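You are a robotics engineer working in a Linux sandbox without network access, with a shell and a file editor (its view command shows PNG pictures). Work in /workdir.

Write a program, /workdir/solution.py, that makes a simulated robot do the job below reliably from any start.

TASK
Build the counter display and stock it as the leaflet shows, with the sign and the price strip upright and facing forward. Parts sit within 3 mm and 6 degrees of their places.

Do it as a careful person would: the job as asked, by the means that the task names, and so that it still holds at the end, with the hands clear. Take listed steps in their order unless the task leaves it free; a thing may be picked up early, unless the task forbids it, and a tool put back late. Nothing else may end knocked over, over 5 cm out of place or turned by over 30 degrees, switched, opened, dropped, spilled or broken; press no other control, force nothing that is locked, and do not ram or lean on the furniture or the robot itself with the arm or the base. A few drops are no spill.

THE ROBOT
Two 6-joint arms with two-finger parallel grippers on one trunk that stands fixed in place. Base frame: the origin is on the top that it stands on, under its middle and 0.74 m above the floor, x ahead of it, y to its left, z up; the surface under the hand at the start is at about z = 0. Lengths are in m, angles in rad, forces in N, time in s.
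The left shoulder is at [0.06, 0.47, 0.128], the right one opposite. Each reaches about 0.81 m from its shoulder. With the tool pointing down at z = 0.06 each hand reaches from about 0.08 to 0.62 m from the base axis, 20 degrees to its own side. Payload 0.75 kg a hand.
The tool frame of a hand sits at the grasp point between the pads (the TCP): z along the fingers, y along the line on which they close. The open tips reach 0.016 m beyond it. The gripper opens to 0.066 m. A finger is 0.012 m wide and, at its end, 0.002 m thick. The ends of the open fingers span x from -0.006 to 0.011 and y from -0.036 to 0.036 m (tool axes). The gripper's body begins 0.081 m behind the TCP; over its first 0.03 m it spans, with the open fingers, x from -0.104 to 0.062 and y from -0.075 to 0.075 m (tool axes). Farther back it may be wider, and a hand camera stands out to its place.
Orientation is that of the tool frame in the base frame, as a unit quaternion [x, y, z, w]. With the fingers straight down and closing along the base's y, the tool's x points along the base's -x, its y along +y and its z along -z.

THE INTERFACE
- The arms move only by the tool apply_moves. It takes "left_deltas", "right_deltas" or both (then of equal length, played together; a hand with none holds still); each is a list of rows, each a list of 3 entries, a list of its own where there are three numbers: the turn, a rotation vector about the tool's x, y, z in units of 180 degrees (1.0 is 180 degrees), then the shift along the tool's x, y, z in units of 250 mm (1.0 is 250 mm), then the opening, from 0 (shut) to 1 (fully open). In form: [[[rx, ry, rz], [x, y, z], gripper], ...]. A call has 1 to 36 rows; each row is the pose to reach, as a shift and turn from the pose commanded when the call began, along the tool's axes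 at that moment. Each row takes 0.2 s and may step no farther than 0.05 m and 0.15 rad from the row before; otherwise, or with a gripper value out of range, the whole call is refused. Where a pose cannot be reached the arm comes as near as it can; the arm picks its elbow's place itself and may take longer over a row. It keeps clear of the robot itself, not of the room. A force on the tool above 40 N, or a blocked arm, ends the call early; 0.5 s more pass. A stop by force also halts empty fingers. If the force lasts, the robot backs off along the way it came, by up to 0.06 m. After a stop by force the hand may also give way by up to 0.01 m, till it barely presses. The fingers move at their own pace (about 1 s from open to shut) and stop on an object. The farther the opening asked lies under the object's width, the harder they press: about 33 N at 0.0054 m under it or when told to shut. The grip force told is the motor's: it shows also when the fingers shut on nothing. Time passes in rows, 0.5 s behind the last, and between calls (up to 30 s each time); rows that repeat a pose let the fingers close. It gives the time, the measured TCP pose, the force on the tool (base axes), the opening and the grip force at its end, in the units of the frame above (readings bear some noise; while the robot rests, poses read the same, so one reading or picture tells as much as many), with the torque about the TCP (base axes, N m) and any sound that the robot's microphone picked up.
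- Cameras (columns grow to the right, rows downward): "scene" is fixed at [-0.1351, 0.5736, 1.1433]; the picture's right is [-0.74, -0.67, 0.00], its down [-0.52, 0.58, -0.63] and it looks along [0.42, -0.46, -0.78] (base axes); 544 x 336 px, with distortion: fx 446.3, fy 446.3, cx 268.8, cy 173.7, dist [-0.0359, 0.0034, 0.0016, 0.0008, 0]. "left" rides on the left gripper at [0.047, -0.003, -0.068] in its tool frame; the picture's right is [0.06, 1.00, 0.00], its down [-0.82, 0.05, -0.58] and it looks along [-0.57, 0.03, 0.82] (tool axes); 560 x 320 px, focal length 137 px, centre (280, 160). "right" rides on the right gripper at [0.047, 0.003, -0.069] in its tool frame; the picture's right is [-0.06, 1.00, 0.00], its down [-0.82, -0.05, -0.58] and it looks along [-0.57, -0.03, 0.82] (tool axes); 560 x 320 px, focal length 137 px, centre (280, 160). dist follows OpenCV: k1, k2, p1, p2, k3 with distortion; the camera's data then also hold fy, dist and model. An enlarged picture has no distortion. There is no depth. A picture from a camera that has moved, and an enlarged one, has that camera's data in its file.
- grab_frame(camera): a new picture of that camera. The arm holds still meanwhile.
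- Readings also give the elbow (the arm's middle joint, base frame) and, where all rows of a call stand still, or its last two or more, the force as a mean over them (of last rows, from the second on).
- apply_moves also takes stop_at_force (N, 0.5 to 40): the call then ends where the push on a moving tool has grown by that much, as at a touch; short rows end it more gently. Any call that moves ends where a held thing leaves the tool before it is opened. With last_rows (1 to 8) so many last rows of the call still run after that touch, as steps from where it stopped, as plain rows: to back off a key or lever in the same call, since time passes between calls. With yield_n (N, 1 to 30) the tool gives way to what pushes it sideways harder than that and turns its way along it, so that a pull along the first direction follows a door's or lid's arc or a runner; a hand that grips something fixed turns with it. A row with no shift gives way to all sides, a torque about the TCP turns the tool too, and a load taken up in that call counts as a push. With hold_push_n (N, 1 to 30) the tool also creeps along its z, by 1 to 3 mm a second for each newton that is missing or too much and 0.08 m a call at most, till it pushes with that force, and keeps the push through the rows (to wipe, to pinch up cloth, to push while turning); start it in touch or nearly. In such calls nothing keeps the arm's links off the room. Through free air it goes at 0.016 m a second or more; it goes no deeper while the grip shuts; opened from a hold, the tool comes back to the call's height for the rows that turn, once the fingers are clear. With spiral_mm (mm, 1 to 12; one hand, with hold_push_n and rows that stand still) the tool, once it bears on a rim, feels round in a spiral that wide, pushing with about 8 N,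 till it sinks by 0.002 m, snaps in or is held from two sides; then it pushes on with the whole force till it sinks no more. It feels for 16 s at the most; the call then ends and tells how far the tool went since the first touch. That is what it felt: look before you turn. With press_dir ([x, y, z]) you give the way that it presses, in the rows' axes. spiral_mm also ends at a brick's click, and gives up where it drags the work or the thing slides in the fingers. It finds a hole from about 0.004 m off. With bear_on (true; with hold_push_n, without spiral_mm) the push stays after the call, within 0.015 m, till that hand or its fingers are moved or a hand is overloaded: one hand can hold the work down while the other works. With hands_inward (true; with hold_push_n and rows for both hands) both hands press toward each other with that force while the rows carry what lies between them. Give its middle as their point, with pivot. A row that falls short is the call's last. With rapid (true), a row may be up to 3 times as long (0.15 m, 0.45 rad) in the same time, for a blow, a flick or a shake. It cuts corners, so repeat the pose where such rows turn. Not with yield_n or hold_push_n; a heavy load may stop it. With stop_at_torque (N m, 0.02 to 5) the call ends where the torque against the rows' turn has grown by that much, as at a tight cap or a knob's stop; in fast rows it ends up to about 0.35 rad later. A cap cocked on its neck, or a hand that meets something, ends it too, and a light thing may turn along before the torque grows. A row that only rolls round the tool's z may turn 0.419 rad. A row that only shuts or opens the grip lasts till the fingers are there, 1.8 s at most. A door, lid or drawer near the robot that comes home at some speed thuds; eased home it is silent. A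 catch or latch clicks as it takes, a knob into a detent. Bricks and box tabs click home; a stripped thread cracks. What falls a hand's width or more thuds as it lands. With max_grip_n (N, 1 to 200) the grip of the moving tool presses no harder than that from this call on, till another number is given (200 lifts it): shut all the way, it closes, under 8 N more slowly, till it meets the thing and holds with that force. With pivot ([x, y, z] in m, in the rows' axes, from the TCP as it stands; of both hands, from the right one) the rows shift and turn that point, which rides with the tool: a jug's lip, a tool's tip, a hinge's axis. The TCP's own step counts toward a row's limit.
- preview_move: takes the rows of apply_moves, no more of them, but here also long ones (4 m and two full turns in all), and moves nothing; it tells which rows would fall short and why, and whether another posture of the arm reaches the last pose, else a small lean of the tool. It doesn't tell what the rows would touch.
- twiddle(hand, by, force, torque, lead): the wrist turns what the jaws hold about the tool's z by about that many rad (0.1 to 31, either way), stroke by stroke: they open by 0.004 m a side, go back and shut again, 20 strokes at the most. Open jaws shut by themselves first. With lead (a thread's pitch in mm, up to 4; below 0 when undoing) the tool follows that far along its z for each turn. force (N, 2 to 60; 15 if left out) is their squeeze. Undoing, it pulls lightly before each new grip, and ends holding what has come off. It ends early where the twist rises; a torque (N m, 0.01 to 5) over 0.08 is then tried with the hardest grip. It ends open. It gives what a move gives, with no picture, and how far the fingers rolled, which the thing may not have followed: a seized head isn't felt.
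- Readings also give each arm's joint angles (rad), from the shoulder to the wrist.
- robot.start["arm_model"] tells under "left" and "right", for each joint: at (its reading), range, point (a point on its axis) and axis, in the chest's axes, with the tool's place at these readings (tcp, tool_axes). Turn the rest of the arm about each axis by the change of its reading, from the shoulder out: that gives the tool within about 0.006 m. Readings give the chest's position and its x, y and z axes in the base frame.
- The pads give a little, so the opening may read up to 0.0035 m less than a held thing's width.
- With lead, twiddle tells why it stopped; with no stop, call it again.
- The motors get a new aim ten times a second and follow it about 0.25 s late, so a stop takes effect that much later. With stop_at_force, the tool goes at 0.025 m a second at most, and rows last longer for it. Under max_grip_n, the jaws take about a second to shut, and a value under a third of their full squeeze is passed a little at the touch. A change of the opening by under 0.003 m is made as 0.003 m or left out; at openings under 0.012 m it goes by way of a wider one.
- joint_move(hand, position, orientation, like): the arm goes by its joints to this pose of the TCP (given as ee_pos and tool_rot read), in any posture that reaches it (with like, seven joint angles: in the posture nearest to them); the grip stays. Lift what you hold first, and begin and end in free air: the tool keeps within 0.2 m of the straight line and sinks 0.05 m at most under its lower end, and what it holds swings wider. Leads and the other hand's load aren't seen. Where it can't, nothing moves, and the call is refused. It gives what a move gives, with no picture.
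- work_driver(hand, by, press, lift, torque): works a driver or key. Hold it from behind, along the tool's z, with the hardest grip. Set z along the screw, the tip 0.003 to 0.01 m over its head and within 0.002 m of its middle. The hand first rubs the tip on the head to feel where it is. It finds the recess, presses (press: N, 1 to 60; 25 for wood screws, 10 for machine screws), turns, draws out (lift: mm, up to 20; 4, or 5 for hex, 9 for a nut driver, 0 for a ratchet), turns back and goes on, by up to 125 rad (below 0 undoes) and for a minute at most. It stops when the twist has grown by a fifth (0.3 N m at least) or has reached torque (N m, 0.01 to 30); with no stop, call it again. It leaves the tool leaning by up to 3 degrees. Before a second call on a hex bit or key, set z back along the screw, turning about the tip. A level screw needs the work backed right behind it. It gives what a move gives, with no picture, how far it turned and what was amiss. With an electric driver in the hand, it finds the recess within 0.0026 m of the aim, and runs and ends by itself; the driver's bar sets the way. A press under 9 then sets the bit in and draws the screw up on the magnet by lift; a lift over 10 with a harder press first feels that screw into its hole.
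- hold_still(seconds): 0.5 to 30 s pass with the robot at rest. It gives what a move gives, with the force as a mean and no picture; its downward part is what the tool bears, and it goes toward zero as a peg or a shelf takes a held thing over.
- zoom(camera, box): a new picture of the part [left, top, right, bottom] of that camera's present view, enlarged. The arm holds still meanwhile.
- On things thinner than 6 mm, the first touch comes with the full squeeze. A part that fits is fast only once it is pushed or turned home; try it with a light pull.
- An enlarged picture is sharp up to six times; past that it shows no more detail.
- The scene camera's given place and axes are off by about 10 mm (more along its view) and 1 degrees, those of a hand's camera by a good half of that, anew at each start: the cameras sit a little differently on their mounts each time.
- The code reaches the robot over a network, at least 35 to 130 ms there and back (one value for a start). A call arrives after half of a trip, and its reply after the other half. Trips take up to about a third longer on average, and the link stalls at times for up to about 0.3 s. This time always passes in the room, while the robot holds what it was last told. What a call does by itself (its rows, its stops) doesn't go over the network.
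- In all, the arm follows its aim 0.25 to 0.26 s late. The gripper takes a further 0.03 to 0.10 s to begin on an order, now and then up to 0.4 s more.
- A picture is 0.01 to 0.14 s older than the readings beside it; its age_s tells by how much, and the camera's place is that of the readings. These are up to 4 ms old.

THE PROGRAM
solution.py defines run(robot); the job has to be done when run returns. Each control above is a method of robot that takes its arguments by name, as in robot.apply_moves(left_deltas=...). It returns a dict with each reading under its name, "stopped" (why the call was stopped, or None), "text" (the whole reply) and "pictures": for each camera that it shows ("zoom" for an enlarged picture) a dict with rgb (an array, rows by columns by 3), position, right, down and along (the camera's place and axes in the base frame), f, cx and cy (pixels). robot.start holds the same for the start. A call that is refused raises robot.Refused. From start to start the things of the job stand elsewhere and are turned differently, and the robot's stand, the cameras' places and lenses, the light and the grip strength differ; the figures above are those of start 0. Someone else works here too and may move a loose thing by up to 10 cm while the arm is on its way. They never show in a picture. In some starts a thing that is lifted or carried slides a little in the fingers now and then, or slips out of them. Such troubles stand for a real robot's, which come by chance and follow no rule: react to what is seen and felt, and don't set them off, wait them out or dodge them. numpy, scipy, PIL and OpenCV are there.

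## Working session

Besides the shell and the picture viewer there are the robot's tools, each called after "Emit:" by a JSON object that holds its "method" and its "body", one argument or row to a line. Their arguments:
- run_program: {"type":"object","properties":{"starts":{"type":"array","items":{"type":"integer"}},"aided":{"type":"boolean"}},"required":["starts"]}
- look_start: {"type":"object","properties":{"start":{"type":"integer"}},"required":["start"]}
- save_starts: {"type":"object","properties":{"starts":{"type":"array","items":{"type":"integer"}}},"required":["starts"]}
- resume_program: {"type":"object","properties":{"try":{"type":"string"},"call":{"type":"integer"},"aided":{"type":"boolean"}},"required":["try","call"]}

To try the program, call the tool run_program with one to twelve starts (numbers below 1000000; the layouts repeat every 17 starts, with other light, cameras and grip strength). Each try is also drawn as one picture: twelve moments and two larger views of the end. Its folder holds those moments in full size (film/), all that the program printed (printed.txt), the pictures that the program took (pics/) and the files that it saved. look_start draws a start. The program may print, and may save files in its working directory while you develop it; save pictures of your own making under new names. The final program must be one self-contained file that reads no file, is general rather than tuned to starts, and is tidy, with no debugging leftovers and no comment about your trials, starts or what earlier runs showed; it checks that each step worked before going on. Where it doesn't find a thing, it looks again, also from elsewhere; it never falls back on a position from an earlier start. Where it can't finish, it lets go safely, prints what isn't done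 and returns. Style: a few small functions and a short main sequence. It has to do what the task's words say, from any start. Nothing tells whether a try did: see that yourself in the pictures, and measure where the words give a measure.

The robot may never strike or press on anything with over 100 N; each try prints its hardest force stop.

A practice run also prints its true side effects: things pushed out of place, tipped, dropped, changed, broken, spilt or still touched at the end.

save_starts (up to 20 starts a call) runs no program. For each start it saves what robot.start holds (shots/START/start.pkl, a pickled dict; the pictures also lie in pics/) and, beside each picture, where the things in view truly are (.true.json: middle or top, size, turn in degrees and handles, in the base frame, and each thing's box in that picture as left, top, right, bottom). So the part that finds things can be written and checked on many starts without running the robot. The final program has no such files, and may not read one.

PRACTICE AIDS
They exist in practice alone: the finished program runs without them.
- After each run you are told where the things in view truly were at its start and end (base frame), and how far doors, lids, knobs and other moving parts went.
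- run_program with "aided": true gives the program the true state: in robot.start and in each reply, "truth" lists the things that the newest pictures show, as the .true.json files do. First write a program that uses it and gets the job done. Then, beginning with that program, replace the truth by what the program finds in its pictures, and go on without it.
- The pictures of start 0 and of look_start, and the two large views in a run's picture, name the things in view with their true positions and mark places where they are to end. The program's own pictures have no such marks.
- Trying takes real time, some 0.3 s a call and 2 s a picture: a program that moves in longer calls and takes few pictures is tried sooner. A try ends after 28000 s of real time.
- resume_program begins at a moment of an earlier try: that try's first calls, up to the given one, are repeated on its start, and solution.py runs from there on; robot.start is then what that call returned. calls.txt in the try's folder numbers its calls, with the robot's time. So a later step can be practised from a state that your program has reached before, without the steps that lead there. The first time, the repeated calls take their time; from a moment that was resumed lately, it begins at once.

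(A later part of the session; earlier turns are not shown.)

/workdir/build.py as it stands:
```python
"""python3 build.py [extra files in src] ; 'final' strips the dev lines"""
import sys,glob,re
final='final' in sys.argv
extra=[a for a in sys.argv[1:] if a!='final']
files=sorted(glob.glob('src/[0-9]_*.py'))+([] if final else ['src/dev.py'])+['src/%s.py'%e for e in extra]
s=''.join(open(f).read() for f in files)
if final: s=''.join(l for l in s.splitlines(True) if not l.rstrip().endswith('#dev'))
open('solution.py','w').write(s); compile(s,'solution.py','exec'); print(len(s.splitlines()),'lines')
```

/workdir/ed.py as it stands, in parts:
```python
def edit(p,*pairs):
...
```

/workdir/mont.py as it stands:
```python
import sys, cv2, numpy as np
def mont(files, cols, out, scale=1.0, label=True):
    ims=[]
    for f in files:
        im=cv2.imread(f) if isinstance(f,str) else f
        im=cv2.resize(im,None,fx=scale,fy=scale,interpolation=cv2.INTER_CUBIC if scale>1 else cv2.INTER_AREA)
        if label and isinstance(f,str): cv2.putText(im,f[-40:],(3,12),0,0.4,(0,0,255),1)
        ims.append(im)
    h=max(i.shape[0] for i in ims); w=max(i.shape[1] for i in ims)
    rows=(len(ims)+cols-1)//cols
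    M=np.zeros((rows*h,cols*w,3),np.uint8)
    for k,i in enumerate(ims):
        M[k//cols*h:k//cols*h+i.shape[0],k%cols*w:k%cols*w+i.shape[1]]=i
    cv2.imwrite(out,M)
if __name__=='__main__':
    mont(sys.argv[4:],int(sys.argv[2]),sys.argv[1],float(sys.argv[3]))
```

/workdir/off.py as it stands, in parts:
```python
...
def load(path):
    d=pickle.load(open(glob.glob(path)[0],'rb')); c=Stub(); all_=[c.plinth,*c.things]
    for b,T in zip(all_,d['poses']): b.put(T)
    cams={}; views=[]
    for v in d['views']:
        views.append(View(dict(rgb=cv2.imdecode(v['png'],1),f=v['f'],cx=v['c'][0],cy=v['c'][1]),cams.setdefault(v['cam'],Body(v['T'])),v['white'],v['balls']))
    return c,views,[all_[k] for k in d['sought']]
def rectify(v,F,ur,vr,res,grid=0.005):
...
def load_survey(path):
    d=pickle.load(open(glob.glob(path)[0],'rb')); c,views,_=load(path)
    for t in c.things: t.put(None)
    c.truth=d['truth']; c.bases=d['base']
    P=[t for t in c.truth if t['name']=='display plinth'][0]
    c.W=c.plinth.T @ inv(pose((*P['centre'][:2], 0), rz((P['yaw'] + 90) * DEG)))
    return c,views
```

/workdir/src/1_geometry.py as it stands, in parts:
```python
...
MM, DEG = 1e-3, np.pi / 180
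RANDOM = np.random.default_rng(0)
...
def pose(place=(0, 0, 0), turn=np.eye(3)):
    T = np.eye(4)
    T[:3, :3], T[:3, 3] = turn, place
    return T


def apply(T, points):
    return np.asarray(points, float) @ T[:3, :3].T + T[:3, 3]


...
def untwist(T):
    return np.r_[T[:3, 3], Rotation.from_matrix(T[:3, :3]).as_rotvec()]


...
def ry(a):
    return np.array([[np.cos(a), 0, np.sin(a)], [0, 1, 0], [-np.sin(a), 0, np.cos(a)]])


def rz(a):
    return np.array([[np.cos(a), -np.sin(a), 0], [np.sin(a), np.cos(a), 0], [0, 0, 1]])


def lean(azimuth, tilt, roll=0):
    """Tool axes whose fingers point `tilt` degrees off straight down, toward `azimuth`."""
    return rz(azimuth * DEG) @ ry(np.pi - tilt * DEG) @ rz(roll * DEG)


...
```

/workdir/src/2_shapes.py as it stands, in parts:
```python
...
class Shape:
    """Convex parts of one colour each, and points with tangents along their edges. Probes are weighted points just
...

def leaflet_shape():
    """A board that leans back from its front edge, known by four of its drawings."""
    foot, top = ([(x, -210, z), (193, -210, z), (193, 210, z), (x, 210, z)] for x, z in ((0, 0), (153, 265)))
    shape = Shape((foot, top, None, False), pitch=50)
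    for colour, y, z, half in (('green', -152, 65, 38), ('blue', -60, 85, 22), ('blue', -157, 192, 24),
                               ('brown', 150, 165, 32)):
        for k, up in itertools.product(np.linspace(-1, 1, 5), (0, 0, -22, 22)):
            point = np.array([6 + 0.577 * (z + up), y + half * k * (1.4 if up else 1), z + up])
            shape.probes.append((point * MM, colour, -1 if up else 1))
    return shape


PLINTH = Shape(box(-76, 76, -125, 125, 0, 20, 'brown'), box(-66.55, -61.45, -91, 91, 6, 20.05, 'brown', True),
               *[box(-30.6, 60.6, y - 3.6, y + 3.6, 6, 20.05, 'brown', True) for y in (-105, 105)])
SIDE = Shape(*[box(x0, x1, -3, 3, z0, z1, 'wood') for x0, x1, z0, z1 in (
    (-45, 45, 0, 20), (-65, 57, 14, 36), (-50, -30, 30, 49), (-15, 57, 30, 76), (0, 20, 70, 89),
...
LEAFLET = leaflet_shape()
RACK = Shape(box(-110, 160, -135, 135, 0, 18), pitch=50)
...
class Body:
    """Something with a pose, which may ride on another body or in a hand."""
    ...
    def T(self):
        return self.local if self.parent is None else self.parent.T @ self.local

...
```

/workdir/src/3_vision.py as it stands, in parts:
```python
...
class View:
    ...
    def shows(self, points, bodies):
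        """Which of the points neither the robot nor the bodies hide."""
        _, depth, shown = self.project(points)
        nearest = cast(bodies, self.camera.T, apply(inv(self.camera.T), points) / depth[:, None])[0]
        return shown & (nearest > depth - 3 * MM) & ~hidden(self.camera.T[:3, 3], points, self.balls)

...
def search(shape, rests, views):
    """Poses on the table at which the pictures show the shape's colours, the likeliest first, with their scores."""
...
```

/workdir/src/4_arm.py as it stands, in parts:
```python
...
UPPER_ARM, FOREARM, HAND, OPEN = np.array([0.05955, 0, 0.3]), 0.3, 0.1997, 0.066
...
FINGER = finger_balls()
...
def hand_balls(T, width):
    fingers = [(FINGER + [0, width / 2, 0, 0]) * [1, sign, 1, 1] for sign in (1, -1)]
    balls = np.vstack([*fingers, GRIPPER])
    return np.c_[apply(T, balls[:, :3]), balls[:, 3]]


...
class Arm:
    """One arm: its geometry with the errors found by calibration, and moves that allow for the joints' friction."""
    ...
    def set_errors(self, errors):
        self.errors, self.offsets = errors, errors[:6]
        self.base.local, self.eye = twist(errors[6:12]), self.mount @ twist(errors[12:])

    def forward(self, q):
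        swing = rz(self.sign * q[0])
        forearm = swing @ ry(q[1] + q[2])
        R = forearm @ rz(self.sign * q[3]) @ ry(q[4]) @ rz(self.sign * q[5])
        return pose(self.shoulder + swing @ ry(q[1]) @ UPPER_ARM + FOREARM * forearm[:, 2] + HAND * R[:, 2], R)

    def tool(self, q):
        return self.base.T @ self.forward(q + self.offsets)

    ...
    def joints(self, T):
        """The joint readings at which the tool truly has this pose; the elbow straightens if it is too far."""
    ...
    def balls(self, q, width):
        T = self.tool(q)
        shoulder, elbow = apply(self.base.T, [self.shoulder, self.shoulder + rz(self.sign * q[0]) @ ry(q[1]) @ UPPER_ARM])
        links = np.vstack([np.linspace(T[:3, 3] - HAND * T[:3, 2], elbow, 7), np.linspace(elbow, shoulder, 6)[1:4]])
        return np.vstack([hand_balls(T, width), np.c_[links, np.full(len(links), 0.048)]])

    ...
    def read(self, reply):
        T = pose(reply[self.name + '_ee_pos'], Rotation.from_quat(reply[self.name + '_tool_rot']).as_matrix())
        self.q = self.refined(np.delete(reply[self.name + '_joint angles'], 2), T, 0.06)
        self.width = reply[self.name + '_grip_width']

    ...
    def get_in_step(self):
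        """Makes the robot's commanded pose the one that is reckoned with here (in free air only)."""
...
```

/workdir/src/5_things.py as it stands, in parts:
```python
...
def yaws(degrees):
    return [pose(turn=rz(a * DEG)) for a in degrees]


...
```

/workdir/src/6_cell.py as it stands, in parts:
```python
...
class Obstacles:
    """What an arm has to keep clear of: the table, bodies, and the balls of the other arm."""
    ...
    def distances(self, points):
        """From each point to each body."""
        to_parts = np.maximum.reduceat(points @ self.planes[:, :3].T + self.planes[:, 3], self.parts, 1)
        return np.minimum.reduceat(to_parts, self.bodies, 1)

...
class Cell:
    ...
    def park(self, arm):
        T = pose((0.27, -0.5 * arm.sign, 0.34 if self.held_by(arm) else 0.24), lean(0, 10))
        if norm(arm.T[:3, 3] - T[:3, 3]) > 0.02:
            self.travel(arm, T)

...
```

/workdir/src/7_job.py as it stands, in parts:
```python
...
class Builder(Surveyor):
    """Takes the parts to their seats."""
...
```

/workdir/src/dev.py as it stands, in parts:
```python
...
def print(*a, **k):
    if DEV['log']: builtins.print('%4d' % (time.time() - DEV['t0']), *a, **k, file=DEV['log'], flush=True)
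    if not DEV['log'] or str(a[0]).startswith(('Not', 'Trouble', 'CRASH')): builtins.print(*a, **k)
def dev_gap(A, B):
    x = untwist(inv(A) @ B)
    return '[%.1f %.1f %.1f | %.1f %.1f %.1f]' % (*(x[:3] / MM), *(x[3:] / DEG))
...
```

View /workdir/runs/017_start8/film.png

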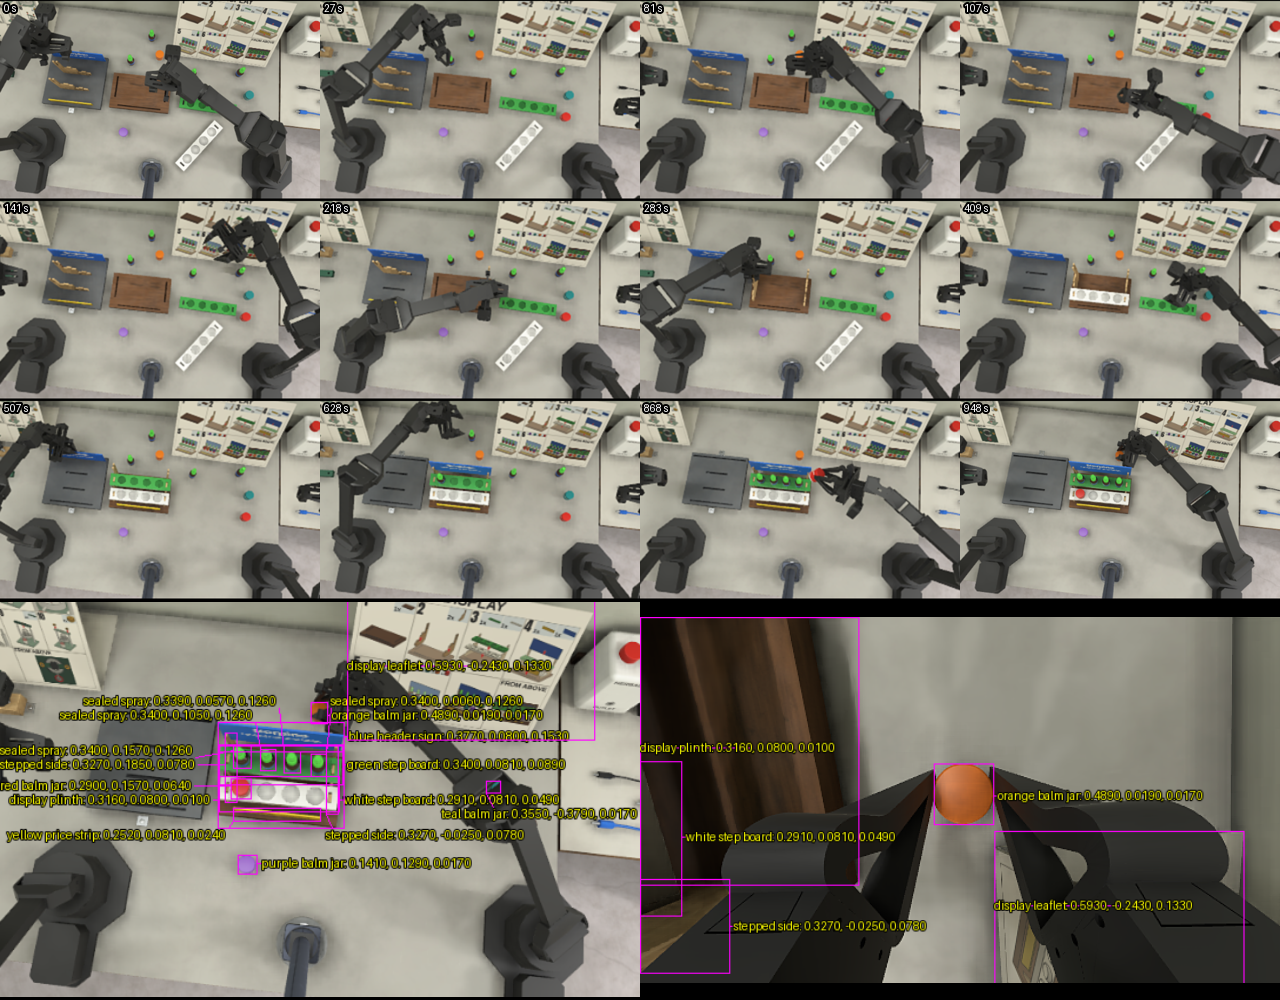

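```bash
cd /workdir && cat > tmp/c8.py <<'E'
exec(open('off.py').read())
class R: pass
r=R(); r.start=pickle.load(open('shots/8/start.pkl','rb'))
d=pickle.load(open(glob.glob('runs/017_start8/000survey.pkl')[0],'rb'))
a=Arm(r,'right'); a.set_errors(d['errors'][1])
f=pickle.load(open('runs/017_start8/085pick.pkl','rb'))
mv=pickle.load(open('runs/017_start8/dev.pkl','rb'))
P=f['poses'][0]; print(P[:3,3], f['fixtures']['leaflet'][:3,3], np.degrees(untwist(f['fixtures']['leaflet'])[5]))
W=P@inv(pose((0.316,0.08,0)))
L=Body(W@pose((0.597,-0.247,0),rz(-1*DEG))@pose((-0.0965,0,0)),LEAFLET); print(L.T[:3,3])
for m in mv[-6:]:
    for q in (m['want'],m['q']):
        b=a.balls(q,0.05); g=Obstacles([L]).distances(b[:,:3])[:,0]-b[:,3]; g2=Obstacles([Body(f['fixtures']['leaflet'],LEAFLET)]).distances(b[:,:3])[:,0]-b[:,3]
        k=g.argmin(); print(q.round(3), 'true gap %.1f est %.1f ball %d'%(g.min()*1e3,g2.min()*1e3,k-2*len(FINGER)), apply(inv(L.T),b[k,:3]), apply(inv(W),a.tool(q)[:3,3]))
    print()
print(a.tool(mv[-1]['q']))
E
python3 - < tmp/c8.py
```

```text
[0.299 0.088 0.   ] [ 0.472 -0.244  0.   ] -7.999999999999998
[ 0.466 -0.247  0.001]
[0.746 0.914 0.695 0.341 1.173 2.305] true gap 18.1 est 34.4 ball 3 [0.038 0.183 0.164] [0.494 0.01  0.081]
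[0.744 0.906 0.714 0.34  1.171 2.304] true gap 17.8 est 33.8 ball 3 [0.037 0.181 0.162] [0.493 0.008 0.079]

[0.747 0.925 0.764 0.355 1.098 2.272] true gap 5.2 est 21.4 ball 3 [0.037 0.184 0.137] [0.493 0.011 0.054]
[0.747 0.927 0.766 0.349 1.094 2.278] true gap 3.8 est 20.0 ball 3 [0.038 0.183 0.135] [0.494 0.01  0.052]

[0.747 0.944 0.802 0.367 1.046 2.248] true gap -5.7 est 10.5 ball 3 [0.037 0.184 0.115] [0.493 0.011 0.032]
[0.75  0.928 0.8   0.365 1.045 2.251] true gap 0.1 est 16.4 ball 3 [0.036 0.185 0.125] [0.493 0.013 0.043]

[0.747 0.944 0.802 0.367 1.046 2.248] true gap -5.7 est 10.5 ball 3 [0.037 0.184 0.115] [0.493 0.011 0.032]
[0.751 0.929 0.8   0.365 1.043 2.244] true gap 0.1 est 16.4 ball 3 [0.036 0.186 0.125] [0.493 0.013 0.042]

[0.747 0.944 0.802 0.367 1.046 2.248] true gap -5.7 est 10.5 ball 3 [0.037 0.184 0.115] [0.493 0.011 0.032]
[0.753 0.931 0.805 0.372 1.042 2.241] true gap -0.2 est 16.2 ball 3 [0.035 0.187 0.122] [0.491 0.014 0.04 ]

[0.747 0.944 0.802 0.367 1.046 2.248] true gap -5.7 est 10.5 ball 3 [0.037 0.184 0.115] [0.493 0.011 0.032]
[0.757 0.942 0.785 0.365 1.049 2.253] true gap -0.1 est 16.5 ball 3 [0.034 0.189 0.122] [0.49  0.017 0.039]

[[ 0.108  0.991  0.074  0.47 ]
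 [ 0.854 -0.131  0.503  0.016]
 [ 0.508  0.009 -0.861  0.039]
 [ 0.     0.     0.     1.   ]]
```

View /workdir/runs/017_start8/film/11_948s.png

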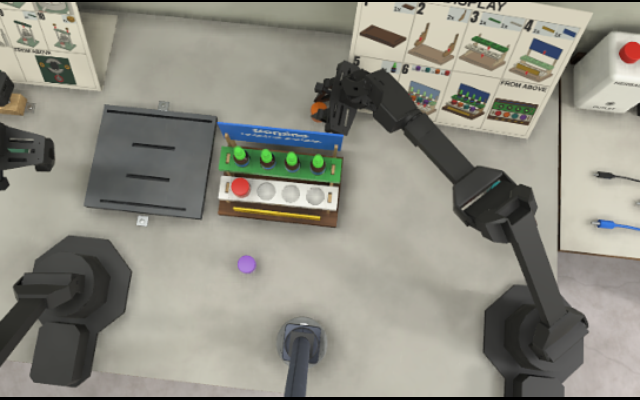

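```bash
cd /workdir && cat > tmp/l1.py <<'E'
import sys
exec(open('off.py').read())
ims=[]
for p in sorted(glob.glob('runs/017_start*/000survey.pkl')):
    c,views=load_survey(p); n=p.split('/')[1]
    Ls=[t for t in c.truth if t['name']=='display leaflet']
    if not Ls: continue
    L=Ls[0]; T=c.W@pose((*L['centre'][:2],0),rz((L['yaw']+90)*DEG))@pose((-0.0965,0,0))
    out=[]
    for rests in (yaws(range(-10,11,2)),[pose(turn=c.plinth.T[:3,:3])]):
        E,score=search(LEAFLET,rests,views)[0]; out.append('%s %.2f'%(dev_gap(T,E),score))
    print(n,L['yaw'],L.get('size'),*out)
    if n.endswith(('8','7','10')):
        F=T@pose((0,0,0),ry(30*DEG)@rz(-90*DEG))
        best=sorted(views,key=lambda v:-(v.shows(apply(F,[(u,0,w) for u in np.linspace(-.2,.2,9) for w in np.linspace(0,.3,7)]),[])).sum())[:2]
        ims.append(np.hstack([rectify(v,F,(-.25,.25),(-.03,.33),0.0008,0.05) for v in best]))
cv2.imwrite('tmp/show.jpg',np.vstack(ims))
E
python3 - < tmp/l1.py
```

```text
017_start10 -90.0 [0.42, 0.193, 0.265] [-0.5 -1.0 0.0 | 0.0 0.0 -2.0] 0.52 [-0.5 -5.0 0.0 | 0.0 0.0 0.0] 0.47
017_start12 -89.0 [0.42, 0.193, 0.265] [-1.9 -3.7 0.0 | 0.0 0.0 0.0] 0.52 [-1.9 -3.7 0.0 | 0.0 0.0 -1.0] 0.52
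017_start14 -89.0 [0.42, 0.193, 0.265] [5.5 2.6 0.0 | 0.0 0.0 -3.0] 0.39 [1.3 -13.3 0.0 | 0.0 0.0 -1.0] 0.37
017_start2 -89.0 [0.42, 0.193, 0.265] [-1.6 -5.3 0.0 | 0.0 0.0 1.0] 0.44 [-5.5 -1.2 0.0 | 0.0 0.0 -1.0] 0.43
017_start3 -90.0 [0.42, 0.193, 0.265] [6.0 1.4 0.0 | 0.0 0.0 -3.0] 0.41 [2.0 1.6 0.0 | 0.0 0.0 0.0] 0.34
017_start4 -91.0 [0.42, 0.193, 0.265] [3.5 0.4 0.0 | 0.0 0.0 -5.0] 0.36 [-4.4 -3.8 0.0 | 0.0 0.0 1.0] 0.32
017_start5 -88.0 [0.42, 0.193, 0.265] [-1.4 -3.0 0.0 | 0.0 0.0 -1.0] 0.41 [-1.4 -3.0 0.0 | 0.0 0.0 -2.0] 0.40
017_start6 -91.0 [0.42, 0.193, 0.265] [4.8 0.7 0.0 | 0.0 0.0 -4.0] 0.43 [-2.9 -3.9 0.0 | 0.0 0.0 1.0] 0.37
017_start7 -89.0 [0.42, 0.193, 0.265] [4.4 -2.4 0.0 | 0.0 0.0 -5.0] 0.43 [-3.6 -6.3 0.0 | 0.0 0.0 -1.0] 0.39
017_start8 -91.0 [0.42, 0.193, 0.265] [0.9 -1.4 0.0 | 0.0 0.0 -2.0] 0.56 [-2.8 -5.7 0.0 | 0.0 0.0 1.0] 0.53
017_start9 -90.0 [0.42, 0.193, 0.265] [1.4 0.8 0.0 | 0.0 0.0 -3.0] 0.48 [-6.4 -3.6 0.0 | 0.0 0.0 -0.0] 0.47
```

View /workdir/tmp/show.jpg

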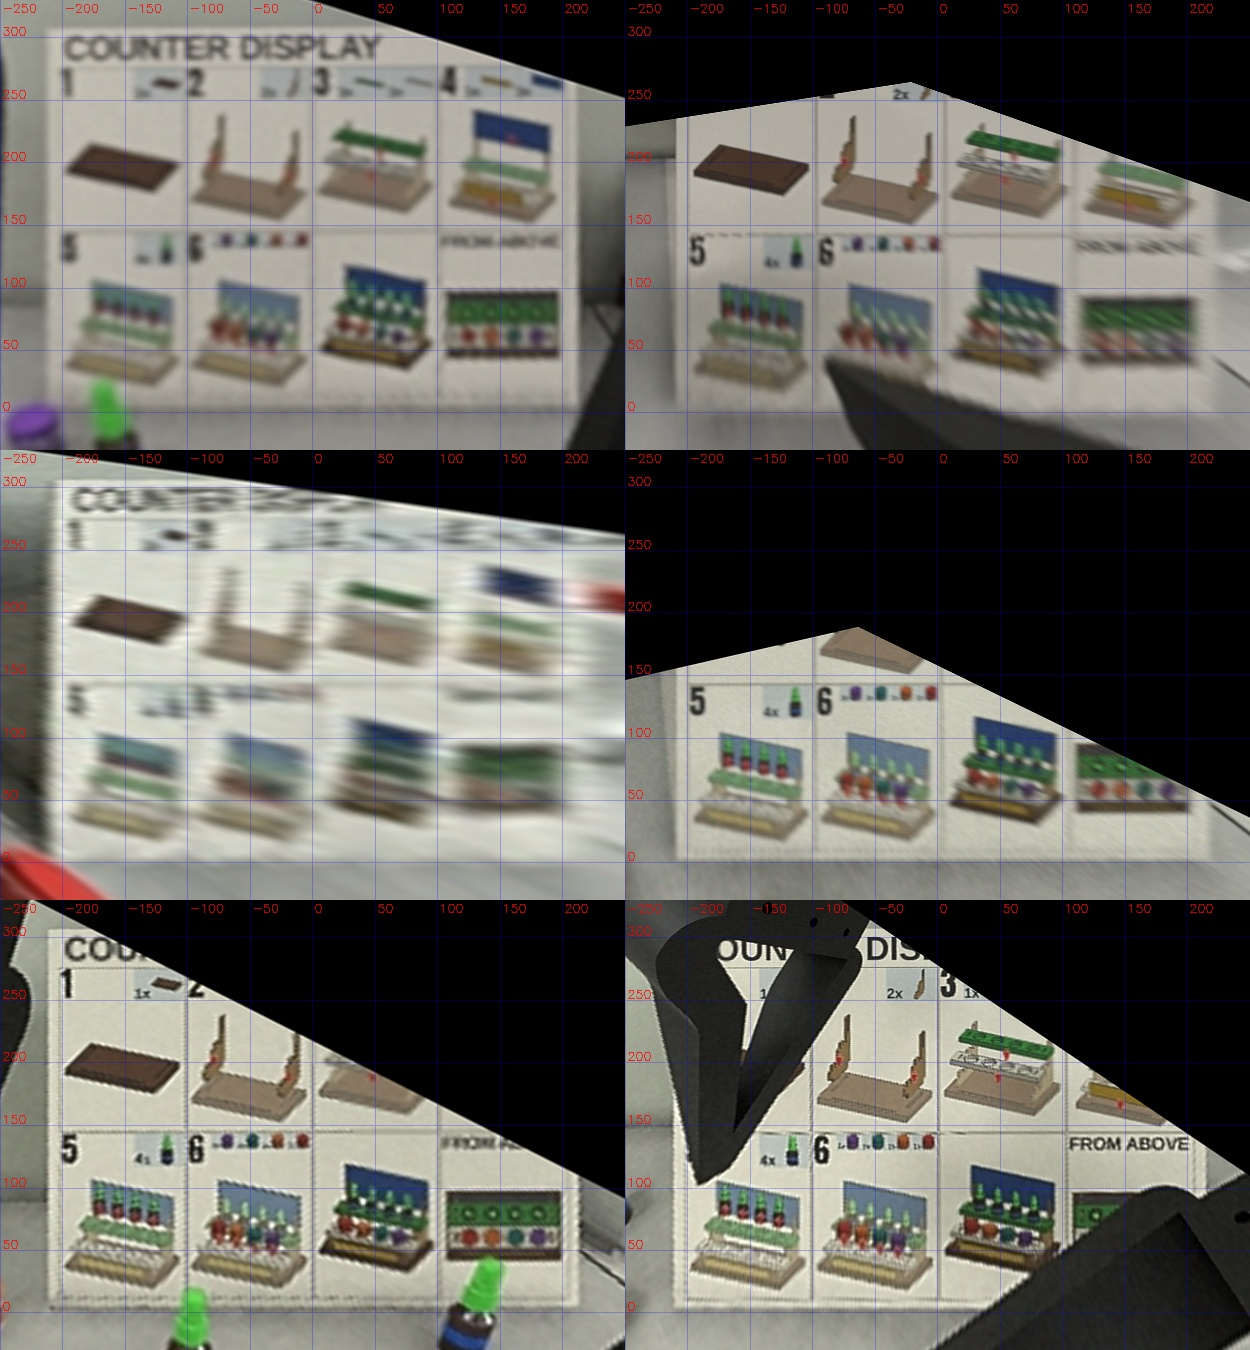

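```bash
cd /workdir && cat ed.py && cat > tmp/e.py <<'E'
exec(open('ed.py').read())
edit('2_shapes.py',(("def leaflet_shape","PLINTH = Shape"),'''def leaflet_shape():
    """A board that leans back from its front edge, known by five of its drawings: their colour, middle (across and
    up the board), half length, half height and slant."""
    foot, top = ([(x, -214, z), (193, -214, z), (193, 214, z), (x, 214, z)] for x, z in ((-4, 0), (149, 265)))
    shape = Shape((foot, top, None, False), pitch=50)
    for colour, across, up, length, height, slant in (
            ('green', 152, 82, 45, 11, 0), ('green', 56, 213, 33, 6, 0.2), ('blue', 58, 104, 32, 8, 0.2),
            ('blue', 158, 227, 31, 12, 0.2), ('brown', -150, 195, 38, 13, 0.2)):
        for u, v in itertools.product((-1.25, -0.8, -0.4, 0, 0.4, 0.8, 1.25), (-1.7, -0.5, 0.5, 1.7)):
            point = ry(30 * DEG) @ [0, -across - u * length, up + v * height - slant * u * length]
            shape.probes += [(point * MM, colour, 1 if max(abs(u), abs(v)) < 1 else -0.7)] * (min(abs(u), abs(v)) < 1)
    return shape


'''))
E
python3 tmp/e.py; python3 build.py; sed -i 's/for rests in .*/for rests in ([c.plinth.T@y@pose(-(c.plinth.T@y)[:3,:3].T@c.plinth.T[:3,3]) for y in yaws(r)] for r in (range(-8,9,1),range(-3,4,1),(0,))):/; s/if n.endswith.*/if 0:/; /imwrite/d; s/L.get(.size.),//' tmp/l1.py; python3 - < tmp/l1.py
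```

```text
def edit(p,*pairs):
    s=open('src/'+p).read()
    for a,b in pairs:
        if isinstance(a,tuple):
            i=s.index(a[0]); j=s.index(a[1],i) if a[1] else len(s); s=s[:i]+b+s[j:]
        else:
            assert s.count(a)==1,(p,a,s.count(a))
            s=s.replace(a,b)
    open('src/'+p,'w').write(s)
1307 lines
017_start10 -90.0 [-0.5 3.0 0.0 | 0.0 0.0 -1.0] 0.52 [-0.5 3.0 0.0 | 0.0 0.0 -1.0] 0.52 [-0.5 -1.0 0.0 | 0.0 0.0 0.0] 0.51
017_start12 -89.0 [1.9 0.4 0.0 | 0.0 0.0 -1.0] 0.47 [1.9 0.4 0.0 | 0.0 0.0 -1.0] 0.47 [1.9 0.4 0.0 | 0.0 0.0 -1.0] 0.47
017_start14 -89.0 [1.5 2.7 0.0 | 0.0 0.0 -3.0] 0.29 [1.5 2.7 0.0 | 0.0 0.0 -3.0] 0.29 [1.5 -1.3 0.0 | 0.0 0.0 -1.0] 0.28
017_start2 -89.0 [-1.5 2.7 0.0 | 0.0 0.0 -1.0] 0.41 [-1.5 2.7 0.0 | 0.0 0.0 -1.0] 0.41 [-1.5 2.7 0.0 | 0.0 0.0 -1.0] 0.41
017_start3 -90.0 [2.0 1.6 0.0 | 0.0 0.0 -1.0] 0.30 [2.0 1.6 0.0 | 0.0 0.0 -1.0] 0.30 [1.8 -2.4 0.0 | 0.0 0.0 0.0] 0.28
017_start4 -91.0 [3.3 8.4 0.0 | 0.0 0.0 -3.0] 0.41 [-0.5 -3.7 0.0 | 0.0 0.0 -1.0] 0.40 [-0.5 -3.7 0.0 | 0.0 0.0 1.0] 0.37
017_start5 -88.0 [-1.4 1.0 0.0 | 0.0 0.0 0.0] 0.36 [-1.4 1.0 0.0 | 0.0 0.0 0.0] 0.36 [2.6 1.1 0.0 | 0.0 0.0 -2.0] 0.33
017_start6 -91.0 [0.8 0.4 0.0 | 0.0 0.0 -2.0] 0.44 [0.8 0.4 0.0 | 0.0 0.0 -2.0] 0.44 [-2.9 -3.9 0.0 | 0.0 0.0 1.0] 0.37
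017_start7 -89.0 [0.5 1.7 0.0 | 0.0 0.0 -2.0] 0.35 [0.5 1.7 0.0 | 0.0 0.0 -2.0] 0.35 [-3.5 1.7 0.0 | 0.0 0.0 -1.0] 0.31
017_start8 -91.0 [0.6 2.6 0.0 | 0.0 0.0 -2.0] 0.60 [0.6 2.6 0.0 | 0.0 0.0 -2.0] 0.60 [0.9 -1.4 0.0 | 0.0 0.0 1.0] 0.50
017_start9 -90.0 [1.4 0.8 0.0 | 0.0 0.0 -3.0] 0.46 [1.4 0.8 0.0 | 0.0 0.0 -3.0] 0.46 [-2.6 0.6 0.0 | 0.0 0.0 -0.0] 0.44
```

```bash
cd /workdir && cat > tmp/c9.py <<'E'
exec(open('off.py').read())
class R: pass
r=R(); r.start=pickle.load(open('shots/4/start.pkl','rb'))
a=Arm(r,'right'); print(a.shoulder)
for q in ([0.92,-0.386,2.613,-0.082,0.939,1.948],[0.929,-0.386,2.618,-0.084,0.929,1.953],[1.017,-0.45,2.588,-0.271,1.141,1.799],[0.964,-0.551,2.572,0.156,1.177,1.757],[1.232,-0.417,2.756,0.351,0.71,1.892]):
    q=np.array(q); b=hand_balls(a.forward(q),0.064); el=a.shoulder+rz(q[0])@ry(q[1])@UPPER_ARM
    rad=norm(b[:,:2]-a.shoulder[:2],axis=1)-b[:,3]; k=rad.argmin()
    print(a.forward(q)[:3,3], 'ball',k-88,'r %.3f z %.3f'%(rad[k],b[k,2]), 'to pole %.3f'%(norm(b[:,:2],axis=1)-b[:,3]).min(), 'wrist', (a.forward(q)@[0,0,-HAND,1])[:3], 'elbow', el)
E
python3 - < tmp/c9.py; grep '!' runs/017_start10/log.txt runs/017_start4/log.txt | cut -c1-250; cat src/exp_pole.py
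```

```text
[ 0.06  -0.47   0.128]
[ 0.177 -0.338  0.046] ball 0 r 0.090 z 0.153 to pole 0.300 wrist [ 0.169 -0.327  0.245] elbow [ 0.025 -0.516  0.428]
[ 0.176 -0.337  0.045] ball 0 r 0.090 z 0.152 to pole 0.299 wrist [ 0.167 -0.327  0.244] elbow [ 0.025 -0.516  0.428]
[ 0.181 -0.366  0.071] ball 4 r 0.082 z 0.175 to pole 0.309 wrist [ 0.153 -0.32   0.263] elbow [ 0.02  -0.535  0.424]
[ 0.124 -0.328  0.087] ball 0 r 0.072 z 0.194 to pole 0.285 wrist [ 0.153 -0.335  0.284] elbow [-0.001 -0.557  0.415]
[ 0.075 -0.292  0.025] ball 0 r 0.080 z 0.124 to pole 0.251 wrist [ 0.109 -0.33   0.218] elbow [ 0.038 -0.533  0.426]
runs/017_start10/log.txt: 398 ! ["row 32 (row 32: the arm would meet the robot's body; short by 0.012 m and 0.07 rad)"] [ 1.017 -0.45   2.588 -0.271  1.141  1.799] [ 0.964 -0.551  2.572  0.156  1.177  1.757]
runs/017_start10/log.txt: 509 ! ["row 2 (row 2: the arm would meet the robot's body; short by 0.006 m and 0.0 rad)"] [ 1.232 -0.417  2.756  0.351  0.71   1.892] [ 1.234 -0.387  2.774  0.375  0.665  1.861]
runs/017_start10/log.txt: 607 ! ["row 3 (row 3: the arm would meet the robot's body; short by 0.005 m and 0.0 rad)"] [ 1.23  -0.41   2.758  0.367  0.696  1.871] [ 1.235 -0.384  2.767  0.375  0.666  1.864]
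runs/017_start10/log.txt: 696 ! ["row 2 (row 2: the arm would meet the robot's body; short by 0.004 m and 0.0 rad)"] [ 1.232 -0.419  2.763  0.361  0.695  1.88 ] [ 1.229 -0.387  2.768  0.374  0.669  1.862]
runs/017_start10/log.txt: 797 ! ["row 2 (row 2: the arm would meet the robot's body; short by 0.006 m and 0.0 rad)"] [ 1.232 -0.412  2.756  0.353  0.707  1.894] [ 1.227 -0.384  2.767  0.376  0.672  1.859]
runs/017_start4/log.txt: 471 ! ["row 3 (row 3: the arm would meet the robot's body; short by 0.003 m and 0.0 rad)"] [ 0.92  -0.386  2.613 -0.082  0.939  1.948] [ 0.922 -0.371  2.619 -0.083  0.919  1.954]
runs/017_start4/log.txt: 585 ! ["row 1 (row 1: the arm would meet the robot's body; short by 0.007 m and 0.0 rad)"] [ 0.929 -0.386  2.618 -0.084  0.929  1.953] [ 0.923 -0.296  2.659 -0.093  0.806  1.956]
runs/017_start4/log.txt: 686 ! ["row 3 (row 3: the arm would meet the robot's body; short by 0.003 m and 0.0 rad)"] [ 0.921 -0.389  2.615 -0.085  0.939  1.953] [ 0.922 -0.374  2.621 -0.084  0.918  1.957]
runs/017_start4/log.txt: 793 ! ["row 1 (row 1: the arm would meet the robot's body; short by 0.011 m and 0.017 rad)"] [ 0.922 -0.38   2.617 -0.087  0.929  1.951] [ 0.93  -0.298  2.661 -0.092  0.804  1.959]
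import re
def run(robot):
    job = Builder(robot); out = []
    for arm in job.arms: arm.get_in_step()
    job.fixtures = [Body(pose((2, 0, 0)), RACK)]
    for arm in job.arms: job.park(arm)
    for arm in job.arms:
        sg = -arm.sign
        for z, az, tilt in ((0.06, 0, 0), (0.15, 0, 45), (0.15, 0, 80), (0.2, -90 * sg, 60)):
            res = []
            for y in (-0.04, 0.0, 0.04, 0.08, 0.12, 0.16, 0.2, 0.24):
                R = lean(az, tilt); A = inv(arm.forward(arm.aim))
                xs = np.arange(0.25, -0.1, -0.01)[:35]
                Ts = [pose(np.array([x, y * sg, z + HAND * np.cos(tilt * DEG)]) + HAND * R[:, 2], R) for x in xs]
                rows = [[(x[3:] / np.pi).tolist(), (x[:3] / 0.25).tolist(), 1.0] for x in (untwist(A @ T) for T in Ts)]
                t = robot.preview_move(**{arm.name + '_deltas': rows})['text']
                m = re.search(r'\(row (\d+): ([^;]*)', t)
                res.append('%.2f:%s' % (y, '%.2f%s' % (xs[int(m[1]) - 1], '' if 'body' in m[2] else '(' + m[2][:14] + ')') if m else 'free'))
            print(arm.name, z, az, tilt, *res)
```

```bash
cd /workdir && cat > src/exp_self.py <<'E'
import re
def run(robot):
    job = Builder(robot); out = []
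    for arm in job.arms: arm.get_in_step()
    job.unseen = False; job.fixtures = {'a': Body(pose((2, 0, 0)), RACK)}
    for arm in job.arms: job.park(arm)
    for arm in job.arms:
        n = 0
        while n < (350 if arm.sign > 0 else 100):
            a = RANDOM.uniform(-0.6, 1.2) * arm.sign; d = np.array([np.cos(a), np.sin(a), 0]); z = RANDOM.uniform(0.02, 0.3)
            R = lean(RANDOM.uniform(0, 360), RANDOM.uniform(0, 60), RANDOM.uniform(-180, 180))
            Ts = [pose(arm.shoulder * [1, 1, 0] + [0, 0, z] + r * d, R) for r in np.arange(0.3, 0.0, -0.009)]
            qs = [arm.joints(T) for T in Ts]
            m = len(list(itertools.takewhile(allowed, qs)))
            if m < 8 or np.abs(np.diff(qs[:m], axis=0)).max() > 0.5: continue
            A = inv(arm.forward(arm.aim))
            rows = [[(x[3:] / np.pi).tolist(), (x[:3] / 0.25).tolist(), 1.0] for x in (untwist(A @ T) for T in Ts[:m])]
            try: t = robot.preview_move(**{arm.name + '_deltas': rows})['text']
            except robot.Refused as e: t = 'refused ' + str(e)
            out.append((arm.name, np.array(qs[:m]), t)); n += 1
    pickle.dump(out, open('self.pkl', 'wb'))
E
python3 build.py exp_self
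```

```text
1328 lines
```

Emit:
{"method": "run_program", "body": {
  "starts": [4],
  "aided": true
}}

```text
start 4: the program ran to its end; ended at 70 s after 456 calls; force stops 0; side effects: none; picture: runs/018_start4/film.png
truly, at the start (base frame, m): stepped side middle [0.351, 0.211, 0.076], turned 0.0 degrees; stepped side middle [0.421, 0.211, 0.076], turned 0.0 degrees; blue header sign middle [0.491, 0.215, 0.047], turned -90.0 degrees; yellow price strip middle [0.291, 0.215, 0.022], turned -90.0 degrees; white step board middle [0.22, -0.371, 0.007], turned 118.0 degrees; green step board middle [0.35, -0.351, 0.007], turned -89.0 degrees; red balm jar middle [0.497, -0.102, 0.017], turned 94.0 degrees; sealed spray middle [0.461, -0.315, 0.039], turned -71.0 degrees; orange balm jar middle [0.561, 0.075, 0.017], turned -52.0 degrees; sealed spray middle [0.162, -0.171, 0.039], turned 55.0 degrees; teal balm jar middle [0.476, -0.538, 0.017], turned 114.0 degrees; sealed spray middle [0.465, -0.372, 0.039], turned 14.0 degrees; purple balm jar middle [0.487, -0.237, 0.017], turned 168.0 degrees; sealed spray middle [0.479, -0.428, 0.039], turned -142.0 degrees; display plinth middle [0.366, -0.07, 0.01], turned -90.0 degrees; display leaflet middle [0.631, -0.42, 0.133], turned -91.0 degrees
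truly, at the end (base frame, m): stepped side middle [0.351, 0.211, 0.076], turned 0.0 degrees; stepped side middle [0.421, 0.211, 0.076], turned 0.0 degrees; blue header sign middle [0.491, 0.215, 0.047], turned -90.0 degrees; yellow price strip middle [0.291, 0.215, 0.022], turned -90.0 degrees; white step board middle [0.22, -0.371, 0.007], turned 118.0 degrees; green step board middle [0.35, -0.351, 0.007], turned -89.0 degrees; red balm jar middle [0.497, -0.102, 0.017], turned 94.0 degrees; sealed spray middle [0.461, -0.315, 0.039], turned -71.0 degrees; orange balm jar middle [0.561, 0.075, 0.017], turned -52.0 degrees; sealed spray middle [0.162, -0.171, 0.039], turned 55.0 degrees; teal balm jar middle [0.476, -0.538, 0.017], turned 114.0 degrees; sealed spray middle [0.465, -0.372, 0.039], turned 14.0 degrees; purple balm jar middle [0.487, -0.237, 0.017], turned 168.0 degrees; sealed spray middle [0.479, -0.428, 0.039], turned -142.0 degrees; green crossbar middle [0.386, 0.58, 0.008], turned -86.0 degrees; spindle middle [0.486, 0.55, 0.048], turned 90.0 degrees
```

```bash
cd /workdir && python3 build.py && cat > tmp/c10.py <<'E'
import re,collections
exec(open('off.py').read())
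class R: pass
r=R(); r.start=pickle.load(open('shots/4/start.pkl','rb'))
A={n:Arm(r,n) for n in ('left','right')}
out=pickle.load(open('runs/018_start4/self.pkl','rb'))
print(out[0][2][:600]); cnt=collections.Counter(); B=[]; OK=[]
for name,qs,t in out:
    m=re.search(r'\(row (\d+): ([^;]*)',t); a=A[name]
    cnt[m[2] if m else t[:40]]+=1
    k=int(m[1])-1 if m else len(qs)
    if t.startswith('refused'): continue
    OK+=[(name,q) for q in qs[:k]]
    if m and 'body' in m[2] and k>0: B.append((name,qs[k-1],qs[k]))
print(cnt, len(B), len(OK))
pickle.dump((B,OK),open('tmp/self.pkl','wb'))
for name,q0,q in B[:45]:
    a=A[name]; T=a.forward(q); b=hand_balls(T,0.064); el=a.shoulder+rz(a.sign*q[0])@ry(q[1])@UPPER_ARM
    rad=norm(b[:,:2]-a.shoulder[:2],axis=1)-b[:,3]; k=rad.argmin()
    print(name[0],q.round(2),'ball %3d'%(k-88),'r %.3f z %.3f'%(rad[k],b[k,2]),'tcp r %.3f z %.3f'%(norm(T[:2,3]-a.shoulder[:2]),T[2,3]))
E
python3 - < tmp/c10.py
```

```text
1307 lines
left hand would fall short: row 20, 21 (row 20: the arm would meet the robot's body; short by 0.003 m and 0.0 rad; no clear posture reaches the last pose from here; it does with the tool turned by [0.227, -0.035, 0.105] rad about the base axes)
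Counter({"the arm would meet the robot's body": 246, 'every row is in reach': 173, 'joint 6 at its end (1 is at the shoulder)': 31}) 246 9150
l [-1.17 -0.91  2.43  0.46  1.64  1.83] ball   3 r 0.023 z 0.290 tcp r 0.129 z 0.196
l [-0.43 -0.21  2.48  0.3   1.87  0.58] ball -88 r 0.047 z 0.139 tcp r 0.084 z 0.139
l [ 0.89 -1.19  2.53 -0.03  1.74 -1.71] ball   0 r -0.014 z 0.266 tcp r 0.048 z 0.164
l [ 0.12 -0.12  2.47 -0.27  1.77  2.52] ball -88 r 0.056 z 0.121 tcp r 0.093 z 0.116
l [-0.41 -0.7   2.66  0.24  1.09  1.15] ball   7 r 0.055 z 0.183 tcp r 0.156 z 0.088
l [-1.17 -0.72  2.63  0.47  1.7   1.04] ball   7 r 0.017 z 0.234 tcp r 0.102 z 0.136
l [-0.44 -0.46  2.45  0.13  2.03 -0.76] ball -85 r 0.040 z 0.148 tcp r 0.048 z 0.175
l [ 0.89 -0.3   2.65  0.    0.88  2.22] ball   3 r 0.091 z 0.133 tcp r 0.165 z 0.023
l [ 0.01 -0.59  2.53 -0.21  1.67 -0.25] ball -37 r 0.052 z 0.118 tcp r 0.084 z 0.127
l [ 1.17 -0.06  2.37 -0.22  1.72  0.54] ball -41 r 0.103 z 0.084 tcp r 0.120 z 0.106
l [ 0.86 -1.23  2.73 -0.24  1.42  2.83] ball  13 r -0.010 z 0.296 tcp r 0.093 z 0.116
l [0.67 0.13 2.35 0.01 1.62 2.76] ball -88 r 0.104 z 0.070 tcp r 0.120 z 0.067
l [ 0.16 -0.26  2.51  0.17  1.42 -0.31] ball   8 r 0.089 z 0.171 tcp r 0.120 z 0.074
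l [ 0.74 -0.49  2.59  0.    1.11  1.75] ball   3 r 0.076 z 0.179 tcp r 0.156 z 0.070
l [-1.18 -0.73  2.59  0.45  1.5   1.63] ball   3 r 0.035 z 0.230 tcp r 0.129 z 0.131
l [ 0.25 -1.13  2.42  0.04  2.02  2.3 ] ball   2 r -0.029 z 0.306 tcp r 0.012 z 0.198
l [ 1.07 -0.85  2.61 -0.64  1.95  2.31] ball   3 r -0.005 z 0.263 tcp r 0.111 z 0.182
l [-0.4  -0.58  2.52  0.52  2.02  0.19] ball -53 r 0.032 z 0.209 tcp r 0.093 z 0.189
l [ 0.13 -1.1   2.6   0.05  1.56 -1.95] ball   0 r -0.021 z 0.240 tcp r 0.075 z 0.138
l [-0.03 -0.96  2.58  0.03  1.64 -2.33] ball   0 r 0.003 z 0.247 tcp r 0.066 z 0.137
l [-0.62 -1.05  2.8   0.81  1.93 -1.93] ball  12 r 0.005 z 0.247 tcp r 0.138 z 0.161
l [ 0.08 -0.52  2.7   0.35  1.01  0.11] ball   8 r 0.084 z 0.143 tcp r 0.156 z 0.056
l [ 0.28 -0.44  2.46  0.17  2.05 -0.35] ball -85 r 0.025 z 0.160 tcp r 0.048 z 0.178
l [-0.98 -0.14  2.48  0.31  1.7  -1.88] ball -33 r 0.067 z 0.124 tcp r 0.102 z 0.108
l [-0.48 -0.35  2.69  0.01  1.    0.18] ball   8 r 0.072 z 0.120 tcp r 0.129 z 0.025
l [ 0.04 -0.91  2.54 -0.14  1.71  0.95] ball   7 r 0.017 z 0.262 tcp r 0.066 z 0.147
l [ 0.99  0.15  2.58 -0.78  1.26 -1.37] ball  10 r 0.096 z 0.057 tcp r 0.183 z 0.031
l [ 1.22 -0.62  2.54 -0.38  1.95 -1.57] ball   0 r 0.023 z 0.269 tcp r 0.075 z 0.168
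l [-0.61 -0.59  2.5   0.36  1.95 -0.21] ball   8 r 0.032 z 0.259 tcp r 0.075 z 0.170
l [ 0.45 -0.89  2.48  0.07  1.84 -1.21] ball   4 r -0.002 z 0.283 tcp r 0.048 z 0.166
l [-1.16 -0.63  2.32  0.61  1.84 -1.27] ball   4 r 0.067 z 0.321 tcp r 0.147 z 0.219
l [-1.18 -0.79  2.24  0.33  1.97 -0.92] ball   4 r 0.038 z 0.353 tcp r 0.093 z 0.237
l [-0.32 -0.51  2.52  0.08  1.68 -2.09] ball -44 r 0.039 z 0.123 tcp r 0.075 z 0.121
l [ 0.88 -0.46  2.51 -0.19  1.63  2.12] ball -76 r 0.055 z 0.128 tcp r 0.093 z 0.115
l [-0.17 -0.2   2.52  0.21  1.84 -2.51] ball -43 r 0.029 z 0.131 tcp r 0.066 z 0.127
l [ 0.76 -0.84  2.8  -0.94  1.63 -0.43] ball   4 r 0.023 z 0.190 tcp r 0.165 z 0.155
l [-0.31 -0.64  2.57  0.02  1.37  0.07] ball   8 r 0.058 z 0.196 tcp r 0.120 z 0.103
l [-0.02 -0.21  2.45 -0.23  1.4  -1.57] ball   0 r 0.108 z 0.190 tcp r 0.147 z 0.076
l [ 1.03  0.02  2.38 -0.24  1.48  2.48] ball -88 r 0.111 z 0.061 tcp r 0.147 z 0.061
l [ 0.79 -0.83  2.53  0.07  1.75 -1.25] ball   4 r 0.008 z 0.263 tcp r 0.057 z 0.145
l [ 0.41 -0.84  2.7   0.14  1.02 -1.6 ] ball   4 r 0.044 z 0.181 tcp r 0.156 z 0.094
l [-0.35 -0.29  2.57 -0.03  1.04  1.09] ball   7 r 0.102 z 0.155 tcp r 0.165 z 0.041
l [-0.27 -0.88  2.6  -0.1   1.62 -2.67] ball  10 r -0.005 z 0.258 tcp r 0.066 z 0.125
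l [-0.97 -1.    2.77  0.45  1.33 -0.81] ball   8 r 0.022 z 0.160 tcp r 0.120 z 0.099
l [-0.26 -1.06  2.57  0.29  1.79  1.78] ball   3 r -0.014 z 0.263 tcp r 0.066 z 0.156
```

```bash
cd /workdir && cat > tmp/c11.py <<'E'
exec(open('off.py').read())
from scipy.optimize import minimize
class R: pass
r=R(); r.start=pickle.load(open('shots/4/start.pkl','rb'))
A={n:Arm(r,n) for n in ('left','right')}
B,OK=pickle.load(open('tmp/self.pkl','rb'))
def D(name,q):
    a=A[name]; b=hand_balls(a.forward(q),0.066); up=rz(a.sign*q[0])@ry(q[1])
    c=np.vstack([a.shoulder+[0,0,z] for z in (-0.128,-0.064)]+[a.shoulder+up@[0,0,h] for h in (0,0.06,0.12,0.18)])
    return (cdist(c,b[:,:3])-b[:,3]).min(1)
DB=np.array([D(n,q) for n,_,q in B]); DO=np.array([D(n,q) for n,q in OK])
print('ok min',np.percentile(DO,[0,0.2,1],axis=0))
def loss(r): 
    gb=(DB-r).min(1); go=(DO-r).min(1)
    return 30*np.maximum(gb+0.002,0).sum()+np.maximum(-go,0).sum()
x=np.percentile(DO,1,axis=0)
for _ in range(5): x=minimize(loss,x,method='Nelder-Mead',options=dict(maxiter=4000)).x
print(x, 'boundary gaps',np.percentile((DB-x).min(1),[0,5,25,50,75,95,100]), 'ok lost',((DO-x).min(1)<0).mean(), np.bincount((DB-x).argmin(1)))
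for q in ([0.922,-0.371,2.619,-0.083,0.919,1.954],[0.964,-0.551,2.572,0.156,1.177,1.757],[1.234,-0.387,2.774,0.375,0.665,1.861]): print(D('right',np.array(q))-x)
E
python3 - < tmp/c11.py
```

```text
ok min [[0.109 0.061 0.027 0.039 0.071 0.104]
 [0.12  0.077 0.037 0.059 0.084 0.115]
 [0.13  0.087 0.049 0.069 0.098 0.129]]
[0.141 0.083 0.045 0.056 0.096 0.151] boundary gaps [-0.051 -0.036 -0.021 -0.014 -0.007  0.014  0.075] ok lost 0.08852459016393442 [139   0  17   1   0  89]
[-0.001  0.035  0.047  0.06   0.061  0.055]
[0.004 0.033 0.046 0.048 0.042 0.033]
[-0.018  0.006  0.034  0.061  0.054  0.037]
```

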